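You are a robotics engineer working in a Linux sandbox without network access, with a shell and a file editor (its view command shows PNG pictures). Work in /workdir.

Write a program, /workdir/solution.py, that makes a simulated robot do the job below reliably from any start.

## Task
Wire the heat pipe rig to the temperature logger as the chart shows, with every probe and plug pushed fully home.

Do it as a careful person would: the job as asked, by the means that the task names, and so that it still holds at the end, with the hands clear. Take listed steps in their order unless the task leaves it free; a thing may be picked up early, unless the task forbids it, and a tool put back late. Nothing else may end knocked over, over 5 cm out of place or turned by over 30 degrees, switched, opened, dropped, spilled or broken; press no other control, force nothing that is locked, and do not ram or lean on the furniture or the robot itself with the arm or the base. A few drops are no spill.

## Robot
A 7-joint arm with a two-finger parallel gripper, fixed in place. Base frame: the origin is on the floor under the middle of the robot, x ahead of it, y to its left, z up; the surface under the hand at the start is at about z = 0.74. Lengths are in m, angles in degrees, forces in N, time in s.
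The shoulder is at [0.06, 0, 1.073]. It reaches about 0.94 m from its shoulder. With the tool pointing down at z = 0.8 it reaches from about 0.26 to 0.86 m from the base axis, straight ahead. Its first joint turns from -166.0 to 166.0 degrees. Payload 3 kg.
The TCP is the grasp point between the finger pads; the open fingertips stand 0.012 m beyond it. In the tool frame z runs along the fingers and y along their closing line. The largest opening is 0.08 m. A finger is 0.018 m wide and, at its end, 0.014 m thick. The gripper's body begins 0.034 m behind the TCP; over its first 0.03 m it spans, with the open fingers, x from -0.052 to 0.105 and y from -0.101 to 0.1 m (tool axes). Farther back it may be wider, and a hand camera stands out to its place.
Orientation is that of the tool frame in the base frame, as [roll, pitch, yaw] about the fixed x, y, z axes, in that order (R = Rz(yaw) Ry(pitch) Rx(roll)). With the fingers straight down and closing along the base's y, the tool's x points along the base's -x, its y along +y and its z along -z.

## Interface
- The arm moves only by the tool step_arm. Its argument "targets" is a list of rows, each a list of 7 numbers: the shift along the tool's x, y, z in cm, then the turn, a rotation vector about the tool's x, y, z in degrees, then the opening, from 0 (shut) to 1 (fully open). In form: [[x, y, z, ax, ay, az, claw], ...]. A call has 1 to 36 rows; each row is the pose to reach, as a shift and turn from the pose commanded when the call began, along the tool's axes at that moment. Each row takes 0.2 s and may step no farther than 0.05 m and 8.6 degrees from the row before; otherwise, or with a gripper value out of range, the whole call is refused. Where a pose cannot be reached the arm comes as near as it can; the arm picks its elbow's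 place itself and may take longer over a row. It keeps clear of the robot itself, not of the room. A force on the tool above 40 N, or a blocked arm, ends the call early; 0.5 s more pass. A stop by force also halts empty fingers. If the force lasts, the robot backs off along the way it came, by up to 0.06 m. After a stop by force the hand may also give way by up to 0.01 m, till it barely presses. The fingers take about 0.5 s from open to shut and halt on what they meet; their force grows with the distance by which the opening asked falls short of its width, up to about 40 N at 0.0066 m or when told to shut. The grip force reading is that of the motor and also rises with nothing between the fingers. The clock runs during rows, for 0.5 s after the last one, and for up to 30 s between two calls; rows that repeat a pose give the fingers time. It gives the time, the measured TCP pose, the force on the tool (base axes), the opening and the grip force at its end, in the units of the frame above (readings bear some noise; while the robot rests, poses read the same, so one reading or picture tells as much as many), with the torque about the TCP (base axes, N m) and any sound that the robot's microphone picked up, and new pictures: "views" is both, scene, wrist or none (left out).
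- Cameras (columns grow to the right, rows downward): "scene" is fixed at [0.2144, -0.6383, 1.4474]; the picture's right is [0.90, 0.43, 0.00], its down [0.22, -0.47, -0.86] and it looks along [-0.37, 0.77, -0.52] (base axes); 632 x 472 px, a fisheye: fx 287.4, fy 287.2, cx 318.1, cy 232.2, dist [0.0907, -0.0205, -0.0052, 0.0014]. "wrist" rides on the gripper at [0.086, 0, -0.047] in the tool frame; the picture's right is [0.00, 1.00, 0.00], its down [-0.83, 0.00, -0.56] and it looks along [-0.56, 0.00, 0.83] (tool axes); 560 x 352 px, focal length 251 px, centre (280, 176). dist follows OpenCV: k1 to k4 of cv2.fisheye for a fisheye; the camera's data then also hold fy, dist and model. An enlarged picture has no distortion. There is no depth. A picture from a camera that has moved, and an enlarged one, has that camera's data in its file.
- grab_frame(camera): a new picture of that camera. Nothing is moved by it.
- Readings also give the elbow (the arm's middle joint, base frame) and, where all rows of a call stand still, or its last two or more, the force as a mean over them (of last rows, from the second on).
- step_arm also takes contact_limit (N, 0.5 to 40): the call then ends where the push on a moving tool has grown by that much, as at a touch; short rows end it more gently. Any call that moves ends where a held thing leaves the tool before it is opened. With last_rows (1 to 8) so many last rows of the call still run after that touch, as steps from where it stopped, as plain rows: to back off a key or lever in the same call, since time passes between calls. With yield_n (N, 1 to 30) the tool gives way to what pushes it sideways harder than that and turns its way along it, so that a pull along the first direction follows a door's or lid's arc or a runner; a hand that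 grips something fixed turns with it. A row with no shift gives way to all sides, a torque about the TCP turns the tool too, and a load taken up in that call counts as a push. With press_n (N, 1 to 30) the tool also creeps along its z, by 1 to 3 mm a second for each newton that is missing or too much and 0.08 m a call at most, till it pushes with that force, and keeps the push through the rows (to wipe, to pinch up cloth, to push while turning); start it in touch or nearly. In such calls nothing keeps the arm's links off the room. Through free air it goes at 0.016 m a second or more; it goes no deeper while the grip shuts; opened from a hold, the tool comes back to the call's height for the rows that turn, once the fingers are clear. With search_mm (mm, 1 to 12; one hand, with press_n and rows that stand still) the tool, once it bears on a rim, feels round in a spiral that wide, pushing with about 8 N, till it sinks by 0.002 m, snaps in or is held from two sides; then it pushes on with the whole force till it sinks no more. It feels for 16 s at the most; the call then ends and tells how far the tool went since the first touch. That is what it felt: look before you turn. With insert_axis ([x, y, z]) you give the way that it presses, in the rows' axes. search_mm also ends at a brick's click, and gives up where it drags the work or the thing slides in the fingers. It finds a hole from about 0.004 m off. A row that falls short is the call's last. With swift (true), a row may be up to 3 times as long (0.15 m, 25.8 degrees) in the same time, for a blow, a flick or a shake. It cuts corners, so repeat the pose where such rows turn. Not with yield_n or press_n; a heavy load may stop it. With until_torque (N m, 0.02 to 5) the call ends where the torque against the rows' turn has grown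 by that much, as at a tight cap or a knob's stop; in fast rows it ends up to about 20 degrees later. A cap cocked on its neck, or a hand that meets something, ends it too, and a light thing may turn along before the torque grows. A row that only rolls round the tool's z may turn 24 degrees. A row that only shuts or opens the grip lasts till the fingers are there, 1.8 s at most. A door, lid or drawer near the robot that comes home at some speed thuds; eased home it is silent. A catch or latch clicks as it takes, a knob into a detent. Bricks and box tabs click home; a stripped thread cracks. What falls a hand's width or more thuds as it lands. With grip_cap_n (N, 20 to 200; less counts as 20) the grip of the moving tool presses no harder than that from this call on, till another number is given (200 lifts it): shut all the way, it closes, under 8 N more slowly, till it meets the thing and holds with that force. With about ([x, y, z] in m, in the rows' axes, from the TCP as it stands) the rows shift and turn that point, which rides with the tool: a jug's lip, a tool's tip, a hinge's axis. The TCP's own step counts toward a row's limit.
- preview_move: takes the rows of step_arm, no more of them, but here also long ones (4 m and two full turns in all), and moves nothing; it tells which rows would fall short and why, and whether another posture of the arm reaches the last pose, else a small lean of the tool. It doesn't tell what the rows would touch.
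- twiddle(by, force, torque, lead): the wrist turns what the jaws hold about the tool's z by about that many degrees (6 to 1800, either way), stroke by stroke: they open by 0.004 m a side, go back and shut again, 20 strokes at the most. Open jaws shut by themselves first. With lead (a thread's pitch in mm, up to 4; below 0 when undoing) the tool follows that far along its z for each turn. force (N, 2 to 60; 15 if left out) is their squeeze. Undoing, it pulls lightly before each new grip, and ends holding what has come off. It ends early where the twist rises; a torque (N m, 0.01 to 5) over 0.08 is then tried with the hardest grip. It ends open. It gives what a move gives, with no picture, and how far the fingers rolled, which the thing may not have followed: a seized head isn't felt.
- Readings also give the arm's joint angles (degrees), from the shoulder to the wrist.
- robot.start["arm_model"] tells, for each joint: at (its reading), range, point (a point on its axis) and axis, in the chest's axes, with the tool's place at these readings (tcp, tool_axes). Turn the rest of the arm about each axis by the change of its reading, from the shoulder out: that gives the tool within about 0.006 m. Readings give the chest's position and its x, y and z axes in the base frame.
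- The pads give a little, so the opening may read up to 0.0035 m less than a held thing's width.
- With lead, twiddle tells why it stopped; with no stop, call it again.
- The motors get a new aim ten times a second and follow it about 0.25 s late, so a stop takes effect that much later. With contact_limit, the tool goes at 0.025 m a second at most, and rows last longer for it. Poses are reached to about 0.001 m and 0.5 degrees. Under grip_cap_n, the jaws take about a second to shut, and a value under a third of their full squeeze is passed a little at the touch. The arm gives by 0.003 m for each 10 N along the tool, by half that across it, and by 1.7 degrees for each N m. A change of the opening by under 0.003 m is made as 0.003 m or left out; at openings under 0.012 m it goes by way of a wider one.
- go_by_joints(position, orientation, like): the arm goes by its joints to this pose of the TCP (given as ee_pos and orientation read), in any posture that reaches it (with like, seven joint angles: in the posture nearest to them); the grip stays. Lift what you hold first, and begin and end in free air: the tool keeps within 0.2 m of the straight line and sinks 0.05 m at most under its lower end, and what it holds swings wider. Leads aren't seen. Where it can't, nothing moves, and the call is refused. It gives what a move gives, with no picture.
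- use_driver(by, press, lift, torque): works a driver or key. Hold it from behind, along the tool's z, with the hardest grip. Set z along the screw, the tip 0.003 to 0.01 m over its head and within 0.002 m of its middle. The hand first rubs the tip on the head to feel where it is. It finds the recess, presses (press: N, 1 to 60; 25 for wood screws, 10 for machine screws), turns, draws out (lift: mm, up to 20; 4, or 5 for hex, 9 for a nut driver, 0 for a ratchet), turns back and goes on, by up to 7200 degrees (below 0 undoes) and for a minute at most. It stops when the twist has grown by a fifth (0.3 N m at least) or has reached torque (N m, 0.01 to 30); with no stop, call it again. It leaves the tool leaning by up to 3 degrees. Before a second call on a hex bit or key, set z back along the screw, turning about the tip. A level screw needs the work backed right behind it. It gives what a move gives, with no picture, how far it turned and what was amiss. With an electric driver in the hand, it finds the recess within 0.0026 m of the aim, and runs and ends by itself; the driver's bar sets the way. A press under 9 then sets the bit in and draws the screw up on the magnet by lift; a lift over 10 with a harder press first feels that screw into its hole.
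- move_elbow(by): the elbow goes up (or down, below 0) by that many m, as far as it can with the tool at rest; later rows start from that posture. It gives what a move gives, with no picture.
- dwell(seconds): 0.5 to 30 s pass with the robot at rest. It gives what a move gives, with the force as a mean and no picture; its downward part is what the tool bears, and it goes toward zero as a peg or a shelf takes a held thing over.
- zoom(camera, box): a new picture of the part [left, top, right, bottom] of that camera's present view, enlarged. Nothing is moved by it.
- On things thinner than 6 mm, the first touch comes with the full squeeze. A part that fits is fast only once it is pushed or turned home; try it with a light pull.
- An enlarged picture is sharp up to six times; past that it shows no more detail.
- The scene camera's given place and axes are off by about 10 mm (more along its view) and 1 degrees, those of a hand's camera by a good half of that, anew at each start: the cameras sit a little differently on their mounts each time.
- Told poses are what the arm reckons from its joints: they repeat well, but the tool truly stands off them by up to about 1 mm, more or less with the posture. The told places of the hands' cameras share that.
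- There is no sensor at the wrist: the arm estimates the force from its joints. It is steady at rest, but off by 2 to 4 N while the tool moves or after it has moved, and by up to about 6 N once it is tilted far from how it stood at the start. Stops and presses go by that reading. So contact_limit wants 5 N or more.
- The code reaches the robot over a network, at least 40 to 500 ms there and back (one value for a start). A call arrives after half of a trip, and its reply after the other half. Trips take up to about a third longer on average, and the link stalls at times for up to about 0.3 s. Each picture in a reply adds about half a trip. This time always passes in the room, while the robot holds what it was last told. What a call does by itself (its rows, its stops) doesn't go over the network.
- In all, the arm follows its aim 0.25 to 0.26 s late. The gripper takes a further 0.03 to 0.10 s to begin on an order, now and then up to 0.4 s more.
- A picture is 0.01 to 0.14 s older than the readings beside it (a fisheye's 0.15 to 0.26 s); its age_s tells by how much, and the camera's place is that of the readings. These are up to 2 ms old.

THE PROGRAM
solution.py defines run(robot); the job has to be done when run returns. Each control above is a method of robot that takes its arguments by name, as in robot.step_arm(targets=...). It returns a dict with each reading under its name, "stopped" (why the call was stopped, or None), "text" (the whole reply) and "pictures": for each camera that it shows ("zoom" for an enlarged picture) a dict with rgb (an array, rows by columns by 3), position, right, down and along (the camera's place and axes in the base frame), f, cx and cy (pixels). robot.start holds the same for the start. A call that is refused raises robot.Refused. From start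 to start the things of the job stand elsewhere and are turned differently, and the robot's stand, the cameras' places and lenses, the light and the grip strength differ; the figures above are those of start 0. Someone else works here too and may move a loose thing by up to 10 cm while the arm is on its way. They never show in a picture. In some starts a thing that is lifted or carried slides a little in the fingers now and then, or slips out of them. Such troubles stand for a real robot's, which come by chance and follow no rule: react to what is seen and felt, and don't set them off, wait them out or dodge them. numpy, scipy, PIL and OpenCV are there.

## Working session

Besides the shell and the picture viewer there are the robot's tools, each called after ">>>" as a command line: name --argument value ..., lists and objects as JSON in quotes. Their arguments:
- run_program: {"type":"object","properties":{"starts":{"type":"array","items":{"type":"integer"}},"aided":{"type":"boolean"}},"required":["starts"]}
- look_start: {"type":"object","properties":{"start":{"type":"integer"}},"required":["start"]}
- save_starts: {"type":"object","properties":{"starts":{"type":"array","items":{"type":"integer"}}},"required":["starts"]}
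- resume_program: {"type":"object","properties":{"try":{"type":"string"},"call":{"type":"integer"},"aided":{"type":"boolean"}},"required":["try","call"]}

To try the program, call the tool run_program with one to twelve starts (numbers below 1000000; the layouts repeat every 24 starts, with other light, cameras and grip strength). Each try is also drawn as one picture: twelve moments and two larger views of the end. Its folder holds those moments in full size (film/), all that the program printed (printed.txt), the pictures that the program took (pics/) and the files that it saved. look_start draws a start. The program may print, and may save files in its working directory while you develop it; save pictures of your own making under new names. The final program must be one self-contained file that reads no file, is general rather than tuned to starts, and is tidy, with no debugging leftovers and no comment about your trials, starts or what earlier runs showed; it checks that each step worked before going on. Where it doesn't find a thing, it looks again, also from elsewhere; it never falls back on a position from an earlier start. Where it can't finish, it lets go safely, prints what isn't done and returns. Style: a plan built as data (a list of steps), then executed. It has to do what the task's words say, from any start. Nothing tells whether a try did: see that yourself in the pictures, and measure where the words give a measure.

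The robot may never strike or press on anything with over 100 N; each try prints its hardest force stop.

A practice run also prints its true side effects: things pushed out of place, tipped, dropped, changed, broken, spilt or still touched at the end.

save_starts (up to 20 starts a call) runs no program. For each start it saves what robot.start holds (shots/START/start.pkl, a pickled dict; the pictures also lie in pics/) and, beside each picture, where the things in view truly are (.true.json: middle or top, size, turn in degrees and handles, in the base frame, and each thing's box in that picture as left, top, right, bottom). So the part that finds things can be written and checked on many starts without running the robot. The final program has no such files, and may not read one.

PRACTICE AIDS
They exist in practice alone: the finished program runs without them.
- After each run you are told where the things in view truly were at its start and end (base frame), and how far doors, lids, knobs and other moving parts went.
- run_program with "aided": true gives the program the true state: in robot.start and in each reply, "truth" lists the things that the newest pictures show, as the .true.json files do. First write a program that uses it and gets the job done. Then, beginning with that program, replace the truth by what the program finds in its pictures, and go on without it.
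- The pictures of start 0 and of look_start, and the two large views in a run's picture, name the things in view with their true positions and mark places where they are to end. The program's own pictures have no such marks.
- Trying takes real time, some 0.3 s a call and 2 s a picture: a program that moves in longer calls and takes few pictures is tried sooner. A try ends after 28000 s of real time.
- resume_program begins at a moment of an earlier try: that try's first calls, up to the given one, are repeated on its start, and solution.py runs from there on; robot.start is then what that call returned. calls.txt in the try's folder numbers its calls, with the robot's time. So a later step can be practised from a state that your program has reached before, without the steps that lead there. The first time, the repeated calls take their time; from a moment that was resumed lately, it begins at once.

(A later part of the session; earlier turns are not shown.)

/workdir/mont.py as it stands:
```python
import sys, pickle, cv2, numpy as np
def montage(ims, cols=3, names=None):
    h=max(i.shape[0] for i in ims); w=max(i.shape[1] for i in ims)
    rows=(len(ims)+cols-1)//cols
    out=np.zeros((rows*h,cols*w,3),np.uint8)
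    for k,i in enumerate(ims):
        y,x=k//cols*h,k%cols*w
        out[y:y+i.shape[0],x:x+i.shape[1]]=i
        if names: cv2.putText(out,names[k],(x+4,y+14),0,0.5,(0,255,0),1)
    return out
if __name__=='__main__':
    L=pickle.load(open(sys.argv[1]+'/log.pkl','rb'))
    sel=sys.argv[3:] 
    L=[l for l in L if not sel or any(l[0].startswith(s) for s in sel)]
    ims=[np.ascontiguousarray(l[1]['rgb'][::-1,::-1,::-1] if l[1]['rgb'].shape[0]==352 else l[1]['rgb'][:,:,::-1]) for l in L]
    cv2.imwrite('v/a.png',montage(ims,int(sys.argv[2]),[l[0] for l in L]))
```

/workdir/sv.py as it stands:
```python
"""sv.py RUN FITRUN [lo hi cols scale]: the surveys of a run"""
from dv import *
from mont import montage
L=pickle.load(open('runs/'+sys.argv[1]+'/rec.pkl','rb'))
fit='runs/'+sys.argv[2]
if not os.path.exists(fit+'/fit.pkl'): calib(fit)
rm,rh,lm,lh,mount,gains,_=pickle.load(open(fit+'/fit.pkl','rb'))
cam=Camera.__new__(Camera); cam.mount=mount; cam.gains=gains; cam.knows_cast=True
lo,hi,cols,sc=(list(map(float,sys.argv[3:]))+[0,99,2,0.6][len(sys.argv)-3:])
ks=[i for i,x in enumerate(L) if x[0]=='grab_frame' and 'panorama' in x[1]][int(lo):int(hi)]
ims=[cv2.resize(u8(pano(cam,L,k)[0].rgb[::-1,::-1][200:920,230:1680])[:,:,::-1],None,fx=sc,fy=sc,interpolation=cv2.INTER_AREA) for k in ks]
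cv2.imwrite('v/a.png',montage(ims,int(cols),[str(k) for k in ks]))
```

>>> run_program --starts '[109,110,111,112,113,114]'

```text
start 109: the program ran to its end; ended at 686 s after 407 calls; force stops 2, the hardest at 42 N; side effects: none; picture: runs/052_start109/film.png
truly, at the start (base frame, m): heater lead middle [0.665, 0.218, 0.744]; red plug middle [0.47, 0.386, 0.748], turned 48.0 degrees; red plug middle [0.873, 0.064, 0.748], turned -127.0 degrees; thermocouple lead middle [0.61, 0.283, 0.743]; steel probe middle [0.453, 0.492, 0.748], turned 38.0 degrees; yellow plug middle [0.777, 0.088, 0.748], turned -126.0 degrees; thermocouple lead middle [0.703, 0.149, 0.745]; steel probe middle [0.565, 0.371, 0.748], turned 28.0 degrees; yellow plug middle [0.849, -0.068, 0.748], turned -147.0 degrees; thermocouple lead middle [0.599, 0.103, 0.744]; steel probe middle [0.417, 0.289, 0.748], turned 43.0 degrees; yellow plug middle [0.775, -0.09, 0.748], turned -137.0 degrees; thermocouple lead middle [0.546, 0.16, 0.743]; steel probe middle [0.392, 0.36, 0.748], turned 53.0 degrees; yellow plug middle [0.699, -0.046, 0.748], turned -141.0 degrees
truly, at the end (base frame, m): heater lead middle [0.581, 0.271, 0.756]; red plug middle [0.526, 0.463, 0.782], turned -45.0 degrees; red plug middle [0.778, 0.212, 0.782], turned -45.0 degrees; thermocouple lead middle [0.647, 0.223, 0.76]; steel probe middle [0.567, 0.426, 0.782], turned -44.0 degrees; yellow plug middle [0.85, 0.143, 0.782], turned -45.0 degrees; thermocouple lead middle [0.644, 0.21, 0.758]; steel probe middle [0.606, 0.387, 0.782], turned -45.0 degrees; yellow plug middle [0.814, 0.178, 0.782], turned -45.0 degrees; thermocouple lead middle [0.72, 0.146, 0.763]; steel probe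 middle [0.645, 0.348, 0.782], turned -44.0 degrees; yellow plug middle [0.921, 0.072, 0.782], turned -45.0 degrees; thermocouple lead middle [0.7, 0.122, 0.758]; steel probe middle [0.684, 0.309, 0.782], turned -45.0 degrees; yellow plug middle [0.885, 0.108, 0.782], turned -45.0 degrees
The chart reads: HEATER to SUPPLY, A to CH 2, B to CH 1, C to CH 4, D to CH 3
[t90 p0.0]moved s ; [t-90 p0.0]moved r ; [t90 p0.0]moved s ; HEATER; [t-90 p0.0]moved r ; SUPPLY; -> -0.8 17 S A; Trying again: the arm was held up (stopped in row 5: the held thing left the tool; the commanded pose is now the measured one).
[t-90 p0.0]moved y ; CH 2; -> 0.7 19 S B; CH 1; -> 6.5 28  -> 6.4 27  -> 1.5 13  -> -0.7 21 S C; -> 1.8 17 S CH 4; -> 0.9 24 S D; CH 3; -> -1.2 18 S D:1.4/0.54 
-> -0.3 20  -> -0.5 34  -> -1.0 34  -> 0.4 5  -> -1.2 30  -> 0.5 37  -> 0.6 4  
All five leads are wired.

start 110: the program ran to its end; ended at 489 s after 307 calls; force stops 0; side effects: none; picture: runs/052_start110/film.png
truly, at the start (base frame, m): heater lead middle [0.575, 0.299, 0.743]; red plug middle [0.372, 0.458, 0.748], turned 52.0 degrees; red plug middle [0.777, 0.139, 0.748], turned -130.0 degrees; thermocouple lead middle [0.578, 0.319, 0.744]; steel probe middle [0.398, 0.504, 0.748], turned 55.0 degrees; yellow plug middle [0.734, 0.112, 0.75], turned -138.0 degrees; thermocouple lead middle [0.653, 0.164, 0.743]; steel probe middle [0.443, 0.321, 0.748], turned 53.0 degrees; yellow plug middle [0.864, 0.008, 0.748], turned -127.0 degrees; thermocouple lead middle [0.53, 0.152, 0.743]; steel probe middle [0.339, 0.331, 0.748], turned 47.0 degrees; yellow plug middle [0.721, -0.027, 0.748], turned -133.0 degrees; thermocouple lead middle [0.502, 0.123, 0.743]; steel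 probe middle [0.312, 0.304, 0.748], turned 46.0 degrees; yellow plug middle [0.691, -0.058, 0.748], turned -134.0 degrees
truly, at the end (base frame, m): heater lead middle [0.564, 0.298, 0.757]; red plug middle [0.491, 0.498, 0.782], turned -45.0 degrees; red plug middle [0.742, 0.247, 0.782], turned -45.0 degrees; thermocouple lead middle [0.613, 0.267, 0.757]; steel probe middle [0.532, 0.461, 0.782], turned -44.0 degrees; yellow plug middle [0.814, 0.179, 0.782], turned -45.0 degrees; thermocouple lead middle [0.596, 0.234, 0.756]; steel probe middle [0.57, 0.422, 0.782], turned -45.0 degrees; yellow plug middle [0.779, 0.214, 0.782], turned -45.0 degrees; thermocouple lead middle [0.684, 0.182, 0.764]; steel probe middle [0.609, 0.383, 0.782], turned -44.0 degrees; yellow plug middle [0.885, 0.108, 0.782], turned -45.0 degrees; thermocouple lead middle [0.664, 0.157, 0.758]; steel probe middle [0.648, 0.345, 0.782], turned -45.0 degrees; yellow plug middle [0.85, 0.143, 0.782], turned -45.0 degrees
The chart reads: HEATER to SUPPLY, A to CH 2, B to CH 1, C to CH 4, D to CH 3
[t90 p0.0]moved s ; [t-90 p0.0]moved r ; A; CH 2; -> -1.4 17 S B; -> 3.3 18 S CH 1; HEATER; SUPPLY; C; CH 4; -> -2.8 20 S D; -> 3.3 19 S CH 3; 
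All five leads are wired.

start 111: the program ran to its end; ended at 849 s after 449 calls; force stops 0; side effects: none; picture: runs/052_start111/film.png
truly, at the start (base frame, m): heater lead middle [0.543, 0.218, 0.743]; red plug middle [0.385, 0.425, 0.748], turned 36.0 degrees; red plug middle [0.695, 0.009, 0.748], turned -151.0 degrees; thermocouple lead middle [0.658, 0.226, 0.743]; steel probe middle [0.476, 0.414, 0.748], turned 44.0 degrees; yellow plug middle [0.841, 0.038, 0.748], turned -136.0 degrees; thermocouple lead middle [0.453, 0.282, 0.743]; steel probe middle [0.282, 0.48, 0.748], turned 41.0 degrees; yellow plug middle [0.624, 0.084, 0.748], turned -139.0 degrees; thermocouple lead middle [0.384, 0.192, 0.744]; steel probe middle [0.197, 0.375, 0.748], turned 47.0 degrees; yellow plug middle [0.592, 0.04, 0.748], turned -113.0 degrees; thermocouple lead middle [0.488, 0.129, 0.743]; steel probe middle [0.351, 0.35, 0.748], turned 19.0 degrees; yellow plug middle [0.665, -0.062, 0.748], turned -131.0 degrees; wiring chart middle [0.84, 0.419, 0.918], turned -40.0 degrees
truly, at the end (base frame, m): heater lead middle [0.474, 0.304, 0.757]; red plug middle [0.421, 0.498, 0.782], turned -45.0 degrees; red plug middle [0.671, 0.247, 0.782], turned -45.0 degrees; thermocouple lead middle [0.547, 0.265, 0.756]; steel probe middle [0.461, 0.461, 0.782], turned -45.0 degrees; yellow plug middle [0.744, 0.178, 0.782], turned -45.0 degrees; thermocouple lead middle [0.527, 0.246, 0.756]; steel probe middle [0.5, 0.422, 0.782], turned -45.0 degrees; yellow plug middle [0.709, 0.213, 0.782], turned -45.0 degrees; thermocouple lead middle [0.596, 0.157, 0.758]; steel probe middle [0.578, 0.344, 0.782], turned -45.0 degrees; yellow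 plug middle [0.779, 0.143, 0.782], turned -45.0 degrees; thermocouple lead middle [0.613, 0.181, 0.763]; steel probe middle [0.539, 0.383, 0.782], turned -45.0 degrees; yellow plug middle [0.815, 0.107, 0.782], turned -45.0 degrees
The chart reads: HEATER to SUPPLY, A to CH 2, B to CH 1, C to CH 4, D to CH 3
[t-90 p0.0]moved y ; [t90 p0.0]moved s ; A; Trying again: the fingers met something beside the yellow plug.
neighbour moved y 0.04; [t-90 p0.0]moved y ; CH 2; B; neighbour [t-90 p0.0]moved y 0.04; [t-90 p0.0]moved y ; CH 1; [t90 p0.0]moved r ; HEATER; SUPPLY; C; CH 4; D; CH 3; C:1.4/0.52 
-> -1.5 12  -> -1.8 31  -> -2.4 31  -> -1.5 33  -> -2.8 27  -> -1.3 36  -> -2.0 27  
All five leads are wired.

start 112: the program ran to its end; ended at 573 s after 355 calls; force stops 0; side effects: none; picture: runs/052_start112/film.png
truly, at the start (base frame, m): heater lead middle [0.685, 0.342, 0.743]; red plug middle [0.5, 0.524, 0.748], turned 45.0 degrees; red plug middle [0.87, 0.159, 0.748], turned -135.0 degrees; thermocouple lead middle [0.554, 0.371, 0.743]; steel probe middle [0.374, 0.561, 0.748], turned 43.0 degrees; yellow plug middle [0.735, 0.181, 0.748], turned -137.0 degrees; thermocouple lead middle [0.648, 0.221, 0.743]; steel probe middle [0.443, 0.384, 0.748], turned 52.0 degrees; yellow plug middle [0.854, 0.059, 0.748], turned -128.0 degrees; thermocouple lead middle [0.443, 0.257, 0.743]; steel probe middle [0.257, 0.422, 0.748], turned 26.0 degrees; yellow plug middle [0.664, 0.129, 0.748], turned -137.0 degrees; thermocouple lead middle [0.492, 0.239, 0.744]; steel probe middle [0.341, 0.451, 0.748], turned 37.0 degrees; yellow plug middle [0.655, 0.037, 0.748], turned -139.0 degrees
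truly, at the end (base frame, m): heater lead middle [0.547, 0.375, 0.756]; red plug middle [0.491, 0.569, 0.782], turned -45.0 degrees; red plug middle [0.742, 0.318, 0.782], turned -45.0 degrees; thermocouple lead middle [0.616, 0.336, 0.757]; steel probe middle [0.532, 0.532, 0.782], turned -45.0 degrees; yellow plug middle [0.815, 0.249, 0.782], turned -45.0 degrees; thermocouple lead middle [0.599, 0.304, 0.755]; steel probe middle [0.57, 0.493, 0.782], turned -45.0 degrees; yellow plug middle [0.779, 0.284, 0.782], turned -45.0 degrees; thermocouple lead middle [0.686, 0.253, 0.761]; steel probe middle [0.609, 0.454, 0.782], turned -45.0 degrees; yellow plug middle [0.885, 0.178, 0.782], turned -45.0 degrees; thermocouple lead middle [0.709, 0.228, 0.76]; steel probe middle [0.648, 0.415, 0.782], turned -45.0 degrees; yellow plug middle [0.85, 0.214, 0.782], turned -44.0 degrees
The chart reads: HEATER to SUPPLY, A to CH 2, B to CH 1, C to CH 4, D to CH 3
[t90 p0.0]moved r ; [t-90 p0.0]moved r ; [t90 p0.0]moved s ; A; CH 2; B; CH 1; HEATER; [t-90 p0.0]moved r ; SUPPLY; C; CH 4; D; [t180 p0.0]moved y ; CH 3; 
All five leads are wired.

start 113: the program ran to its end; ended at 565 s after 318 calls; force stops 0; side effects: none; picture: runs/052_start113/film.png
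truly, at the start (base frame, m): heater lead middle [0.483, 0.316, 0.744]; red plug middle [0.309, 0.509, 0.748], turned 39.0 degrees; red plug middle [0.671, 0.137, 0.748], turned -130.0 degrees; thermocouple lead middle [0.546, 0.351, 0.743]; steel probe middle [0.381, 0.555, 0.748], turned 39.0 degrees; yellow plug middle [0.71, 0.148, 0.748], turned -141.0 degrees; thermocouple lead middle [0.559, 0.242, 0.743]; steel probe middle [0.384, 0.436, 0.748], turned 42.0 degrees; yellow plug middle [0.736, 0.048, 0.748], turned -138.0 degrees; thermocouple lead middle [0.419, 0.261, 0.744]; steel probe middle [0.214, 0.424, 0.748], turned 47.0 degrees; yellow plug middle [0.62, 0.093, 0.748], turned -137.0 degrees; thermocouple lead middle [0.425, 0.256, 0.743]; steel probe middle [0.269, 0.464, 0.748], turned 37.0 degrees; yellow plug middle [0.585, 0.051, 0.748], turned -139.0 degrees
truly, at the end (base frame, m): heater lead middle [0.51, 0.34, 0.756]; red plug middle [0.456, 0.534, 0.782], turned -45.0 degrees; red plug middle [0.707, 0.283, 0.782], turned -45.0 degrees; thermocouple lead middle [0.582, 0.3, 0.756]; steel probe middle [0.496, 0.496, 0.782], turned -45.0 degrees; yellow plug middle [0.779, 0.213, 0.782], turned -45.0 degrees; thermocouple lead middle [0.561, 0.269, 0.756]; steel probe middle [0.535, 0.457, 0.782], turned -45.0 degrees; yellow plug middle [0.744, 0.249, 0.782], turned -45.0 degrees; thermocouple lead middle [0.648, 0.224, 0.765]; steel probe middle [0.574, 0.418, 0.782], turned -45.0 degrees; yellow plug middle [0.85, 0.143, 0.782], turned -45.0 degrees; thermocouple lead middle [0.629, 0.192, 0.758]; steel probe middle [0.613, 0.38, 0.782], turned -45.0 degrees; yellow plug middle [0.815, 0.178, 0.782], turned -45.0 degrees
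The chart reads: HEATER to SUPPLY, A to CH 2, B to CH 1, C to CH 4, D to CH 3
[t90 p0.0]moved s ; margins [108. 108.   6.   6.]; A; margins [ 39.   7. 128.   7.]; [t-90 p0.0]moved y ; margins [ 71.   3.   3. 197.]; CH 2; margins [195.   2.   2.]; HEATER; margins [  1. 193.   1.]; SUPPLY; margins [  1. 195.   1.]; [t90 p0.0]moved s ; margins [152.   2.   2.]; B; margins [161.   2.   2.]; CH 1; -> -0.3 21 S margins [1. 1.]; C; CH 4; D; CH 3; 
All five leads are wired.

start 114: the program ran to its end; ended at 568 s after 372 calls; force stops 0; side effects: none; picture: runs/052_start114/film.png
truly, at the start (base frame, m): heater lead middle [0.592, 0.305, 0.743]; red plug middle [0.404, 0.484, 0.748], turned 46.0 degrees; red plug middle [0.78, 0.126, 0.748], turned -134.0 degrees; thermocouple lead middle [0.603, 0.365, 0.743]; steel probe middle [0.422, 0.555, 0.748], turned 44.0 degrees; yellow plug middle [0.784, 0.175, 0.748], turned -136.0 degrees; thermocouple lead middle [0.473, 0.303, 0.743]; steel probe middle [0.305, 0.504, 0.748], turned 40.0 degrees; yellow plug middle [0.641, 0.102, 0.748], turned -140.0 degrees; thermocouple lead middle [0.576, 0.226, 0.743]; steel probe middle [0.41, 0.427, 0.748], turned 32.0 degrees; yellow plug middle [0.761, 0.04, 0.748], turned -135.0 degrees; thermocouple lead middle [0.577, 0.101, 0.743]; steel probe middle [0.362, 0.25, 0.748], turned 55.0 degrees; yellow plug middle [0.792, -0.048, 0.748], turned -125.0 degrees
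truly, at the end (base frame, m): heater lead middle [0.509, 0.338, 0.76]; red plug middle [0.456, 0.534, 0.782], turned -45.0 degrees; red plug middle [0.707, 0.283, 0.781], turned -45.0 degrees; thermocouple lead middle [0.649, 0.219, 0.763]; steel probe middle [0.574, 0.418, 0.782], turned -45.0 degrees; yellow plug middle [0.85, 0.143, 0.782], turned -45.0 degrees; thermocouple lead middle [0.56, 0.271, 0.755]; steel probe middle [0.535, 0.457, 0.782], turned -45.0 degrees; yellow plug middle [0.744, 0.249, 0.782], turned -45.0 degrees; thermocouple lead middle [0.581, 0.298, 0.757]; steel probe middle [0.496, 0.496, 0.782], turned -44.0 degrees; yellow plug middle [0.779, 0.213, 0.782], turned -45.0 degrees; thermocouple lead middle [0.629, 0.192, 0.758]; steel probe middle [0.613, 0.38, 0.782], turned -45.0 degrees; yellow plug middle [0.815, 0.178, 0.782], turned -45.0 degrees
The chart reads: HEATER to SUPPLY, A to CH 2, B to CH 1, C to CH 4, D to CH 3
[t90 p0.0]moved r ; [t-90 p0.0]moved r ; [t-90 p0.0]moved y ; [t90 p0.0]moved s ; A; -> 2.8 19 S CH 2; B; -> 3.1 19 S CH 1; C; CH 4; HEATER; SUPPLY; caught False Trying again: the red plug did not go home in SUPPLY.
SUPPLY; D; CH 3; 
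All five leads are wired.
```

>>> run_program --starts '[115,116,117,118,119,120]'

```text
start 115: the program ran to its end; ended at 820 s after 415 calls; force stops 2, the hardest at 50 N; side effects: none; picture: runs/053_start115/film.png
truly, at the start (base frame, m): heater lead middle [0.613, 0.308, 0.743]; red plug middle [0.409, 0.47, 0.748], turned 52.0 degrees; red plug middle [0.817, 0.147, 0.748], turned -128.0 degrees; thermocouple lead middle [0.466, 0.318, 0.743]; steel probe middle [0.266, 0.488, 0.748], turned 50.0 degrees; yellow plug middle [0.665, 0.148, 0.748], turned -130.0 degrees; thermocouple lead middle [0.655, 0.204, 0.743]; steel probe middle [0.472, 0.392, 0.748], turned 44.0 degrees; yellow plug middle [0.838, 0.016, 0.748], turned -136.0 degrees; thermocouple lead middle [0.415, 0.231, 0.743]; steel probe middle [0.221, 0.407, 0.748], turned 50.0 degrees; yellow plug middle [0.592, 0.039, 0.748], turned -140.0 degrees; thermocouple lead middle [0.543, 0.126, 0.744]; steel probe middle [0.328, 0.275, 0.748], turned 48.0 degrees; yellow plug middle [0.763, -0.017, 0.748], turned -125.0 degrees
truly, at the end (base frame, m): heater lead middle [0.513, 0.331, 0.757]; red plug middle [0.455, 0.533, 0.782], turned -44.0 degrees; red plug middle [0.707, 0.283, 0.782], turned -45.0 degrees; thermocouple lead middle [0.553, 0.281, 0.756]; steel probe middle [0.535, 0.457, 0.782], turned -45.0 degrees; yellow plug middle [0.744, 0.249, 0.782], turned -45.0 degrees; thermocouple lead middle [0.582, 0.299, 0.756]; steel probe middle [0.496, 0.496, 0.782], turned -44.0 degrees; yellow plug middle [0.779, 0.213, 0.782], turned -45.0 degrees; thermocouple lead middle [0.631, 0.193, 0.758]; steel probe middle [0.613, 0.38, 0.782], turned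 -45.0 degrees; yellow plug middle [0.815, 0.178, 0.782], turned -45.0 degrees; thermocouple lead middle [0.648, 0.216, 0.763]; steel probe middle [0.574, 0.418, 0.782], turned -45.0 degrees; yellow plug middle [0.85, 0.143, 0.782], turned -45.0 degrees
The chart reads: HEATER to SUPPLY, A to CH 2, B to CH 1, C to CH 4, D to CH 3
[t-90 p0.0]moved r ; [t90 p0.0]moved r ; A; CH 2; HEATER; -> -0.8 17 S neighbour Trying again: the fingers hold 24.6 mm instead of 24 mm.
neighbour Trying again: the fingers hold 24.4 mm instead of 24 mm.
neighbour [t180 p0.0]moved y 0.04; Trying again: the arm was held up (stopped in row 6: the force on the tool passed its limit at 44 N (the readings are from after the stop); the commanded pose is now the measured one).
neighbour drag yellow plug [0.143 0.163] [0.08  0.159] [0.002 0.204] 0 0.0027
[t-90 p0.0]moved r ; SUPPLY; B; CH 1; -> 4.2 16 S C; CH 4; -> 0.8 19 S D; CH 3; -> -1.3 16 S 
All five leads are wired.

start 116: the program ran to its end; ended at 981 s after 617 calls; force stops 0; side effects: none; picture: runs/053_start116/film.png
truly, at the start (base frame, m): heater lead middle [0.165, 0.578, 0.743]; red plug middle [-0.093, 0.556, 0.748], turned 96.0 degrees; red plug middle [0.422, 0.609, 0.748], turned -84.0 degrees; thermocouple lead middle [0.247, 0.588, 0.744]; steel probe middle [-0.01, 0.628, 0.748], turned 89.0 degrees; yellow plug middle [0.502, 0.536, 0.748], turned -97.0 degrees; thermocouple lead middle [0.342, 0.563, 0.743]; steel probe middle [0.088, 0.507, 0.748], turned 99.0 degrees; yellow plug middle [0.599, 0.613, 0.748], turned -84.0 degrees; thermocouple lead middle [0.332, 0.471, 0.743]; steel probe middle [0.075, 0.42, 0.748], turned 101.0 degrees; yellow plug middle [0.589, 0.522, 0.748],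 turned -79.0 degrees; thermocouple lead middle [0.162, 0.427, 0.743]; steel probe middle [-0.096, 0.474, 0.748], turned 80.0 degrees; yellow plug middle [0.42, 0.38, 0.748], turned -100.0 degrees
truly, at the end (base frame, m): heater lead middle [0.179, 0.561, 0.754]; red plug middle [-0.005, 0.65, 0.782], turned 0.0 degrees; red plug middle [0.35, 0.65, 0.782], turned 0.0 degrees; thermocouple lead middle [0.247, 0.569, 0.757]; steel probe middle [0.05, 0.652, 0.782], turned 1.0 degrees; yellow plug middle [0.45, 0.652, 0.782], turned 0.0 degrees; thermocouple lead middle [0.272, 0.552, 0.755]; steel probe middle [0.105, 0.652, 0.782], turned 0.0 degrees; yellow plug middle [0.4, 0.652, 0.782], turned 0.0 degrees; thermocouple lead middle [0.356, 0.562, 0.765]; steel probe middle [0.215, 0.652, 0.782], turned 0.0 degrees; yellow plug middle [0.5, 0.652, 0.782], turned 0.0 degrees; thermocouple lead middle [0.343, 0.572, 0.763]; steel probe middle [0.16, 0.652, 0.782], turned 0.0 degrees; yellow plug middle [0.55, 0.652, 0.782], turned 0.0 degrees
The chart reads: HEATER to SUPPLY, A to CH 2, B to CH 1, C to CH 4, D to CH 3
[t-90 p0.0]moved r ; [t-90 p0.0]moved y ; [t90 p0.0]moved s ; margins [106. 107.  11.  11.]; A; -> 3.7 19  -> 1.8 19 S CH 2; B; -> 1.4 18 S [t-90 p0.0]moved y ; covered drag yellow plug [0.228 0.156] [0.035 0.192] [-0.028  0.13 ] 0 0.0025
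margins [  1. 143.   1.]; Trying again: the fingers met something beside the yellow plug.
margins [  1. 143.   1.]; [t-90 p0.0]Trying again: the fingers met something beside the yellow plug.
margins [  0. 144.   0.]; drag yellow plug [0.248 0.138] [0.138 0.159] [-0.001  0.24 ] 0 0.0032
margins [ 0.  0. 57.]; [t90 p0.0]Trying again: there is no free place for the yellow plug.
margins [ 1.  1. 60.]; [t180 p0.0]moved r ; margins [ 0.  0. 73.]; Trying again: the fingers met something beside the yellow plug.
margins [ 0.  0. 73.]; [t-90 p0.0]Trying again: the fingers hold 0.0 mm instead of 30 mm.
margins [ 14.  14. 107.]; CH 1; -> -1.4 20 S HEATER; neighbour [t-90 p0.0]moved y 0.04; [t-90 p0.0]moved r ; SUPPLY; C; CH 4; -> -0.8 16 S D; moved y ; topple moved y ; topple [t180 p0.0]moved y ; topple drag yellow plug [0.224 0.225] [0.162 0.235] [0.084 0.19 ] 0 0.0022
[t-90 p0.0]moved y ; CH 3; 
All five leads are wired.

start 117: the program ran to its end; ended at 539 s after 359 calls; force stops 0; side effects: none; picture: runs/053_start117/film.png
truly, at the start (base frame, m): heater lead middle [0.61, 0.192, 0.744]; red plug middle [0.494, 0.408, 0.748], turned 17.0 degrees; red plug middle [0.79, 0.014, 0.748], turned -138.0 degrees; thermocouple lead middle [0.573, 0.277, 0.743]; steel probe middle [0.393, 0.458, 0.748], turned 37.0 degrees; yellow plug middle [0.754, 0.094, 0.748], turned -143.0 degrees; thermocouple lead middle [0.712, 0.232, 0.743]; steel probe middle [0.534, 0.424, 0.748], turned 43.0 degrees; yellow plug middle [0.891, 0.041, 0.748], turned -137.0 degrees; thermocouple lead middle [0.545, 0.18, 0.743]; steel probe middle [0.355, 0.36, 0.748], turned 47.0 degrees; yellow plug middle [0.736, 0.001, 0.748], turned -133.0 degrees; thermocouple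 lead middle [0.526, 0.09, 0.743]; steel probe middle [0.333, 0.267, 0.748], turned 47.0 degrees; yellow plug middle [0.719, -0.087, 0.748], turned -133.0 degrees
truly, at the end (base frame, m): heater lead middle [0.545, 0.305, 0.757]; red plug middle [0.491, 0.498, 0.782], turned -45.0 degrees; red plug middle [0.742, 0.248, 0.782], turned -45.0 degrees; thermocouple lead middle [0.617, 0.265, 0.756]; steel probe middle [0.532, 0.461, 0.782], turned -45.0 degrees; yellow plug middle [0.815, 0.178, 0.782], turned -45.0 degrees; thermocouple lead middle [0.595, 0.234, 0.756]; steel probe middle [0.57, 0.422, 0.782], turned -45.0 degrees; yellow plug middle [0.779, 0.214, 0.782], turned -45.0 degrees; thermocouple lead middle [0.684, 0.182, 0.764]; steel probe middle [0.609, 0.383, 0.782], turned -45.0 degrees; yellow plug middle [0.885, 0.108, 0.782], turned -45.0 degrees; thermocouple lead middle [0.664, 0.157, 0.758]; steel probe middle [0.648, 0.345, 0.782], turned -45.0 degrees; yellow plug middle [0.85, 0.143, 0.782], turned -45.0 degrees
The chart reads: HEATER to SUPPLY, A to CH 2, B to CH 1, C to CH 4, D to CH 3
[t90 p0.0]moved r ; [t-90 p0.0]moved y ; [t90 p0.0]moved s ; A; [t-90 p0.0]moved y ; CH 2; HEATER; SUPPLY; B; -> 2.1 18 S [t180 p0.0]moved y ; CH 1; C; CH 4; D; CH 3; 
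All five leads are wired.

start 118: the program ran to its end; ended at 529 s after 343 calls; force stops 0; side effects: none; picture: runs/053_start118/film.png
truly, at the start (base frame, m): heater lead middle [0.652, 0.201, 0.743]; red plug middle [0.453, 0.369, 0.748], turned 53.0 degrees; red plug middle [0.84, 0.022, 0.748], turned -135.0 degrees; thermocouple lead middle [0.593, 0.271, 0.745]; steel probe middle [0.428, 0.472, 0.748], turned 44.0 degrees; yellow plug middle [0.757, 0.073, 0.752], turned -130.0 degrees; thermocouple lead middle [0.575, 0.218, 0.744]; steel probe middle [0.381, 0.394, 0.748], turned 41.0 degrees; yellow plug middle [0.762, 0.036, 0.748], turned -145.0 degrees; thermocouple lead middle [0.544, 0.219, 0.743]; steel probe middle [0.386, 0.428, 0.748], turned 38.0 degrees; yellow plug middle [0.696, 0.006, 0.748], turned -144.0 degrees; thermocouple lead middle [0.59, 0.033, 0.743]; steel probe middle [0.401, 0.214, 0.748], turned 46.0 degrees; yellow plug middle [0.779, -0.148, 0.748], turned -134.0 degrees
truly, at the end (base frame, m): heater lead middle [0.582, 0.269, 0.757]; red plug middle [0.527, 0.463, 0.782], turned -45.0 degrees; red plug middle [0.778, 0.212, 0.782], turned -45.0 degrees; thermocouple lead middle [0.652, 0.229, 0.756]; steel probe middle [0.567, 0.426, 0.782], turned -45.0 degrees; yellow plug middle [0.85, 0.143, 0.782], turned -45.0 degrees; thermocouple lead middle [0.719, 0.148, 0.764]; steel probe middle [0.645, 0.348, 0.782], turned -45.0 degrees; yellow plug middle [0.921, 0.072, 0.782], turned -45.0 degrees; thermocouple lead middle [0.63, 0.198, 0.756]; steel probe middle [0.606, 0.387, 0.782], turned -45.0 degrees; yellow plug middle [0.814, 0.178, 0.782], turned -45.0 degrees; thermocouple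 lead middle [0.699, 0.122, 0.758]; steel probe middle [0.684, 0.309, 0.782], turned -45.0 degrees; yellow plug middle [0.885, 0.107, 0.782], turned -45.0 degrees
The chart reads: HEATER to SUPPLY, A to CH 2, B to CH 1, C to CH 4, D to CH 3
[t90 p0.0]moved s ; A; -> 2.1 21  -> 2.1 21  -> 0.4 15  -> -0.9 18 S neighbour moved y 0.04; CH 2; HEATER; SUPPLY; [t90 p0.0]moved s ; margins [ 18. 160.  18.]; [t90 p0.0]moved s ; B; CH 1; -> -1.8 16 S C; CH 4; -> -1.9 23 S D; CH 3; 
All five leads are wired.

start 119: the program ran to its end; ended at 1233 s after 793 calls; force stops 0; side effects: none; picture: runs/053_start119/film.png
truly, at the start (base frame, m): heater lead middle [0.672, 0.229, 0.743]; red plug middle [0.48, 0.403, 0.748], turned 49.0 degrees; red plug middle [0.862, 0.051, 0.75], turned -132.0 degrees; thermocouple lead middle [0.532, 0.288, 0.743]; steel probe middle [0.349, 0.476, 0.748], turned 44.0 degrees; yellow plug middle [0.715, 0.101, 0.748], turned -136.0 degrees; thermocouple lead middle [0.737, 0.187, 0.743]; steel probe middle [0.527, 0.338, 0.748], turned 65.0 degrees; yellow plug middle [0.933, 0.017, 0.748], turned -128.0 degrees; thermocouple lead middle [0.489, 0.211, 0.744]; steel probe middle [0.3, 0.393, 0.748], turned 46.0 degrees; yellow plug middle [0.663, 0.016, 0.748], turned -148.0 degrees; thermocouple lead middle [0.535, 0.154, 0.743]; steel probe middle [0.329, 0.315, 0.748], turned 51.0 degrees; yellow plug middle [0.743, -0.002, 0.748], turned -134.0 degrees
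truly, at the end (base frame, m): heater lead middle [0.573, 0.299, 0.756]; red plug middle [0.491, 0.498, 0.782], turned -43.0 degrees; red plug middle [0.742, 0.247, 0.782], turned -43.0 degrees; thermocouple lead middle [0.614, 0.26, 0.761]; steel probe middle [0.531, 0.461, 0.782], turned -45.0 degrees; yellow plug middle [0.814, 0.178, 0.782], turned -46.0 degrees; thermocouple lead middle [0.664, 0.229, 0.762]; steel probe middle [0.648, 0.344, 0.782], turned -45.0 degrees; yellow plug middle [0.85, 0.143, 0.782], turned 135.0 degrees; thermocouple lead middle [0.593, 0.241, 0.757]; steel probe middle [0.57, 0.422, 0.782], turned -45.0 degrees; yellow plug middle [0.779, 0.214, 0.782], turned -45.0 degrees; thermocouple lead middle [0.68, 0.185, 0.762]; steel probe middle [0.609, 0.383, 0.781], turned -44.0 degrees; yellow plug middle [0.885, 0.108, 0.782], turned -45.0 degrees
The chart reads: HEATER to SUPPLY, A to CH 2, B to CH 1, C to CH 4, D to CH 3
[t90 p0.0]moved r ; [t-90 p0.0]moved r ; [t-90 p0.0]Trying again: the fingers hold 0.0 mm instead of 30 mm.
drag yellow plug [0.378 0.027] [0.313 0.056] [0.314 0.216] 40 0.0028
HEATER; [t-90 p0.0]moved r ; singles 0 [('s', 0.5)]; SUPPLY; Trying again: the fingers hold 16.4 mm instead of 16 mm.
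[t90 p0.0]moved s ; A; [t-90 p0.0]moved y ; CH 2; B; [t-90 p0.0]moved y ; CH 1; C; [t-90 p0.0]moved y ; margins [7. 7.]; [t-90 p0.0]moved y 0.07; margins [11. 11.]; singles 1 []; margins [13. 13.]; singles 1 []; drag steel probe [-0.005  0.119] [-0.076  0.174] [-0.076  0.294] 0 0.0024
margins [8. 8.]; neighbour [t-90 p0.0]moved y 0.04; margins [10. 10.]; singles 1 []; drag yellow plug [-0.23   0.068] [-0.062  0.125] [-0.062  0.285] 0 0.0024
snag margins [7. 7.]; singles 0 [('s', 0.52)]; moved y 0.07; singles 0 [('s', 0.5)]; CH 4; -> -5.2 13  caught True -> -3.0 16 S Trying again: the steel probe is not where it was seen.
Trying again: the steel probe is not where it was seen.
[t180 p0.0]Trying again: the fingers hold 0.0 mm instead of 16 mm.
drag steel probe [-0.119  0.344] [-0.083  0.3  ] [0.004 0.277] 0 0.0024
singles 1 []; singles 0 [('s', 0.55)]; Trying again: the steel probe is not where it was seen.
singles 1 []; drag yellow plug [-0.21   0.075] [0.163 0.067] [0.267 0.127] 40 0.0
Trying again: the fingers missed the cable.
singles 1 []; drag yellow plug [-0.217  0.074] [-0.08   0.131] [-0.079  0.291] 0 0.0032
snag singles 1 []; drag yellow plug [-0.101  0.128] [0.169 0.057] [0.211 0.212] 40 0.0
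Trying again: the fingers missed the cable.
singles 0 [('s', 0.55)]; Trying again: the steel probe is not where it was seen.
singles 0 [('s', 0.54)]; [t180 p0.0]Trying again: the fingers hold 0.0 mm instead of 16 mm.
singles 1 []; drag yellow plug [-0.218  0.056] [-0.096  0.115] [-0.138  0.27 ] 0 0.0022
snag singles 1 []; drag yellow plug [-0.226  0.065] [-0.103  0.112] [-0.103  0.272] 0 0.0024
snag singles 1 []; drag yellow plug [-0.015  0.335] [-0.017  0.27 ] [-0.059  0.228] 0 0.0024
[t-90 p0.0]moved s ; D; -> 1.2 25  -> 1.2 25  -> -0.3 23  -> -3.2 17  -> -5.4 18  caught True -> 2.8 18  -> -0.6 18 S [t-90 p0.0]moved y ; CH 3; -> -1.7 19 S 
All five leads are wired.

start 120: the program ran to its end; ended at 634 s after 378 calls; force stops 1, the hardest at 40 N; side effects: none; picture: runs/053_start120/film.png
truly, at the start (base frame, m): heater lead middle [0.521, 0.337, 0.743]; red plug middle [0.364, 0.544, 0.748], turned 37.0 degrees; red plug middle [0.679, 0.131, 0.748], turned -143.0 degrees; thermocouple lead middle [0.65, 0.215, 0.743]; steel probe middle [0.474, 0.41, 0.748], turned 43.0 degrees; yellow plug middle [0.824, 0.019, 0.748], turned -138.0 degrees; thermocouple lead middle [0.486, 0.282, 0.743]; steel probe middle [0.327, 0.49, 0.748], turned 37.0 degrees; yellow plug middle [0.645, 0.074, 0.748], turned -143.0 degrees; thermocouple lead middle [0.546, 0.12, 0.743]; steel probe middle [0.34, 0.283, 0.748], turned 52.0 degrees; yellow plug middle [0.751, -0.043, 0.748], turned -128.0 degrees; thermocouple lead middle [0.48, 0.064, 0.743]; steel probe middle [0.287, 0.241, 0.748], turned 48.0 degrees; yellow plug middle [0.673, -0.113, 0.748], turned -132.0 degrees
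truly, at the end (base frame, m): heater lead middle [0.475, 0.305, 0.756]; red plug middle [0.42, 0.498, 0.782], turned -45.0 degrees; red plug middle [0.671, 0.248, 0.782], turned -45.0 degrees; thermocouple lead middle [0.52, 0.238, 0.757]; steel probe middle [0.5, 0.422, 0.782], turned -45.0 degrees; yellow plug middle [0.709, 0.214, 0.782], turned -45.0 degrees; thermocouple lead middle [0.543, 0.261, 0.763]; steel probe middle [0.461, 0.461, 0.782], turned -44.0 degrees; yellow plug middle [0.744, 0.178, 0.782], turned -45.0 degrees; thermocouple lead middle [0.613, 0.182, 0.765]; steel probe middle [0.539, 0.383, 0.782], turned -45.0 degrees; yellow plug middle [0.815, 0.108, 0.782], turned -45.0 degrees; thermocouple lead middle [0.594, 0.157, 0.758]; steel probe middle [0.578, 0.345, 0.782], turned -45.0 degrees; yellow plug middle [0.779, 0.143, 0.782], turned -45.0 degrees
The chart reads: HEATER to SUPPLY, A to CH 2, B to CH 1, C to CH 4, D to CH 3
[t90 p0.0]moved s ; [t-90 p0.0]moved y ; [t90 p0.0]moved s ; [t90 p0.0]moved r ; HEATER; [t-90 p0.0]moved r ; SUPPLY; A; -> 0.7 17  -> -0.9 22 S CH 2; B; [t-90 p0.0]moved y ; CH 1; C; CH 4; D; CH 3; 
All five leads are wired.
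```

```bash
cd /workdir && python sv.py 053_start119 053_start119 0 40 4 0.33
```

```text
(no output)
```

View /workdir/v/a.png

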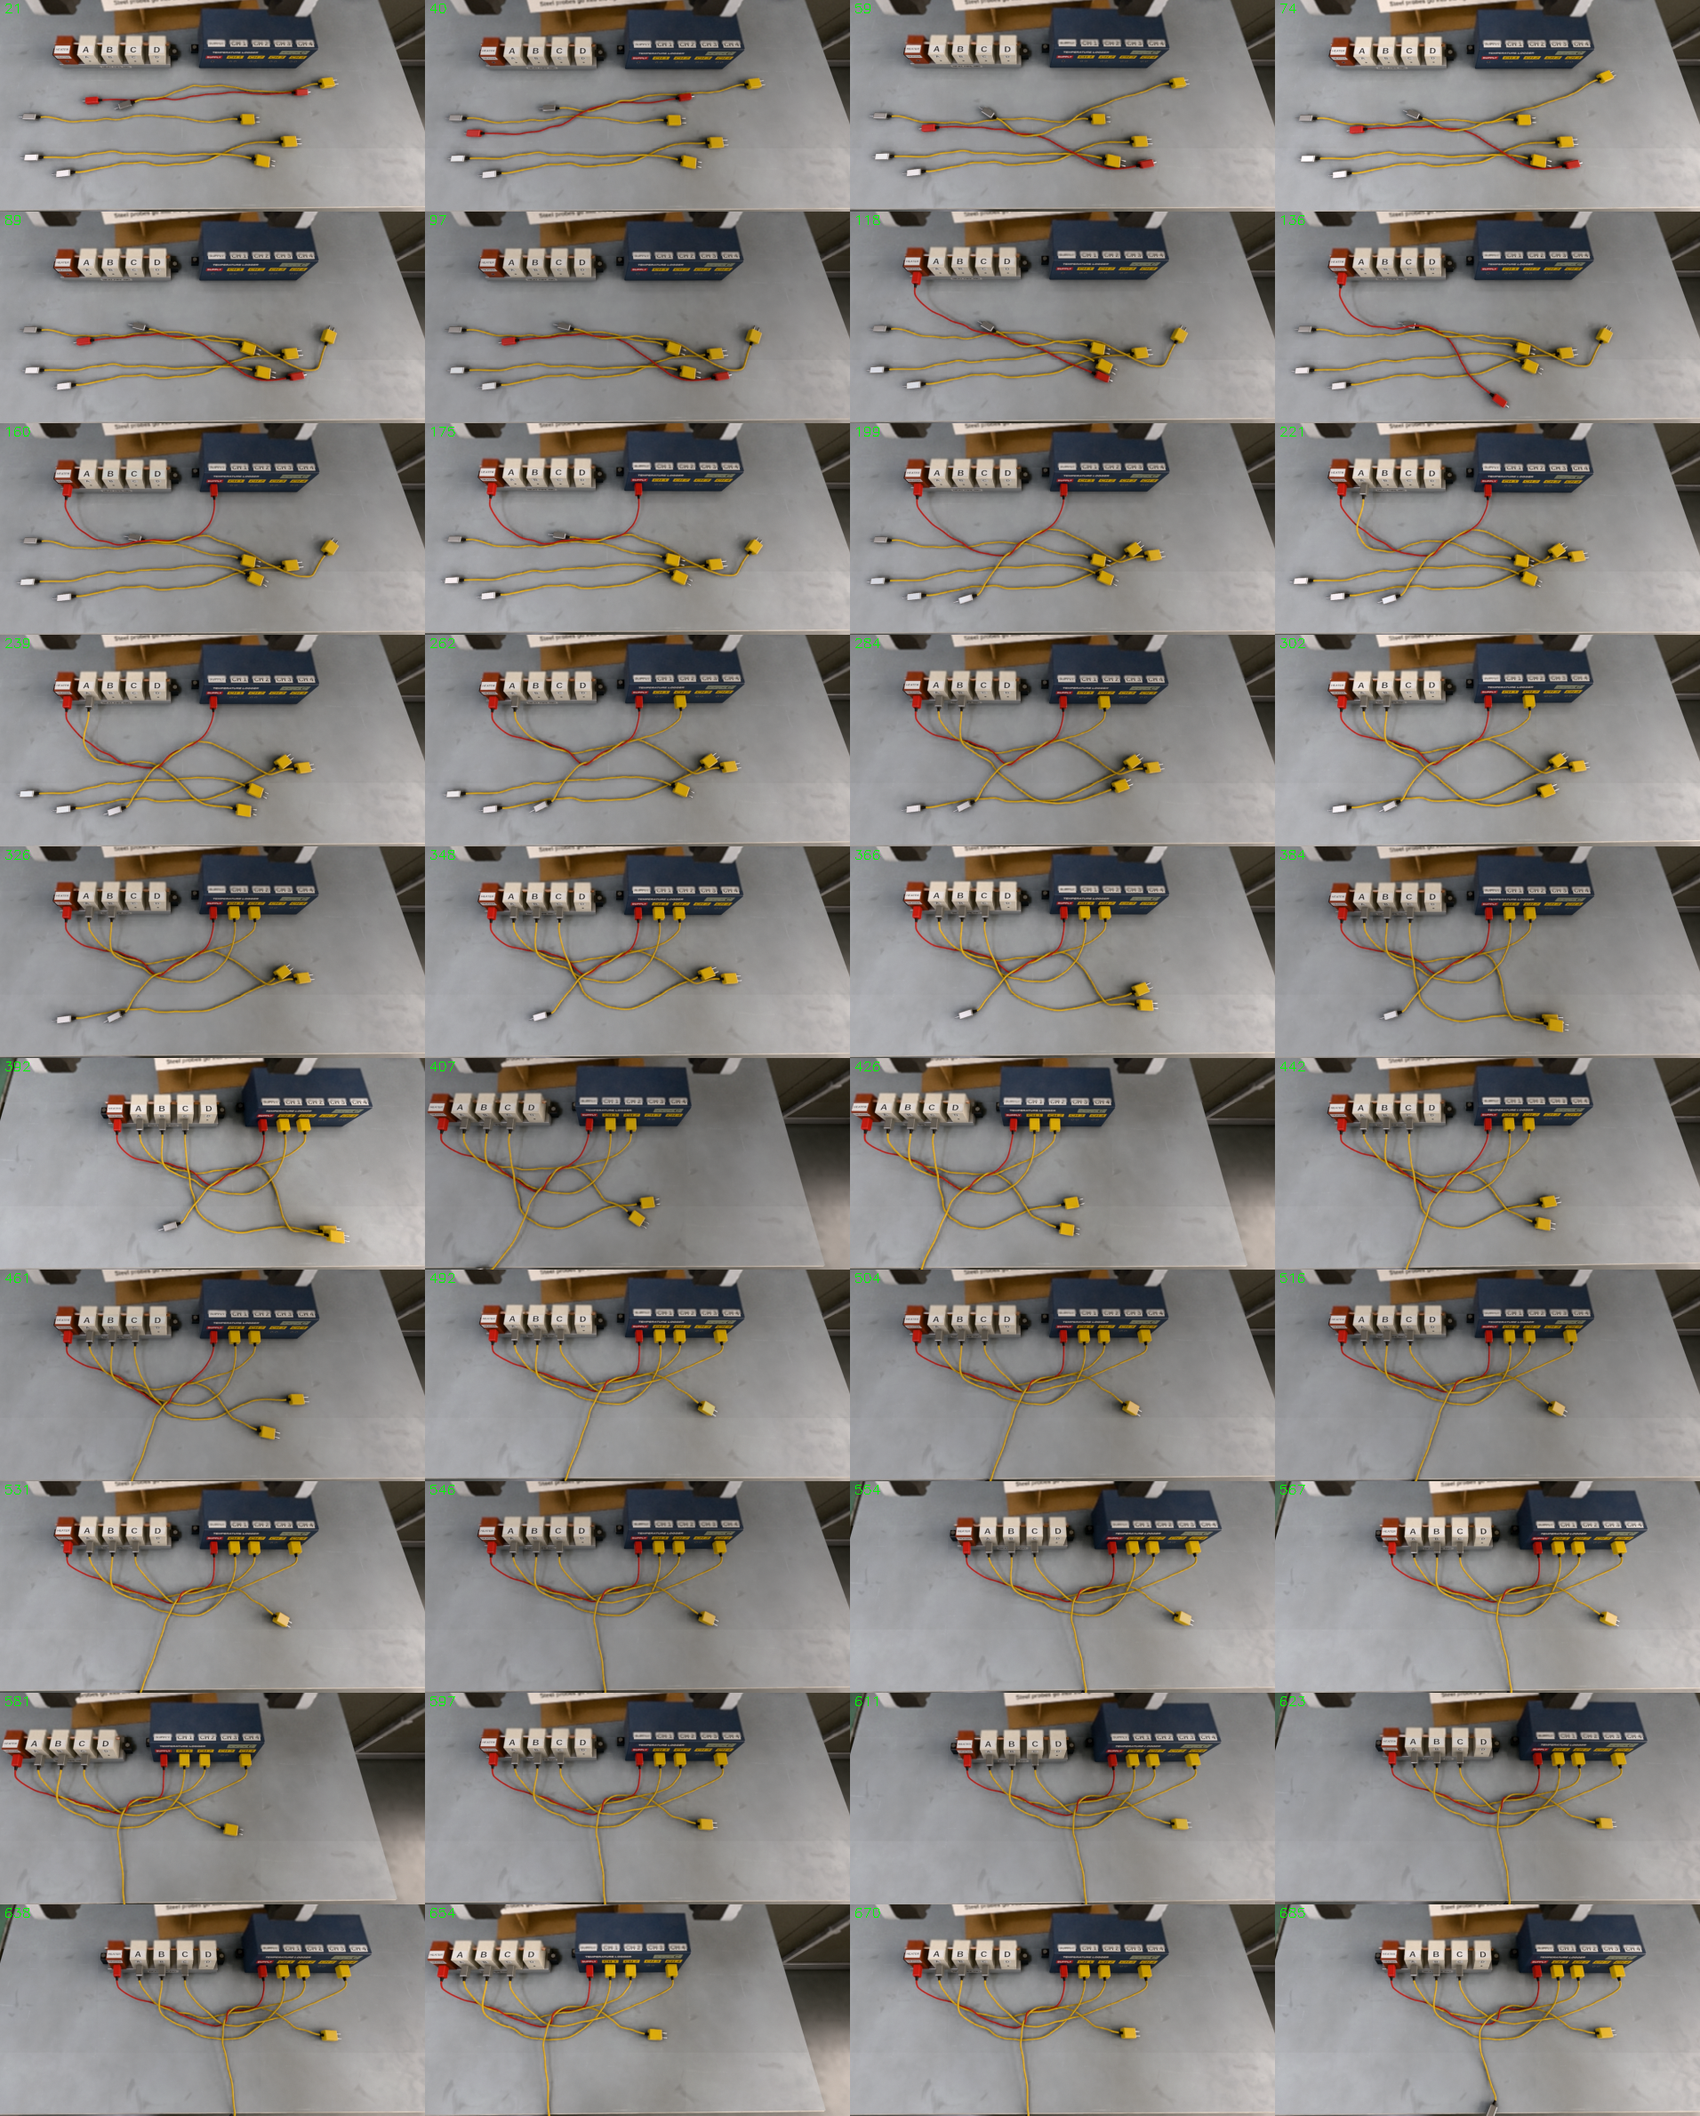

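```bash
cd /workdir && python sv.py 053_start116 053_start116 3 31 4 0.33
```

```text
(no output)
```

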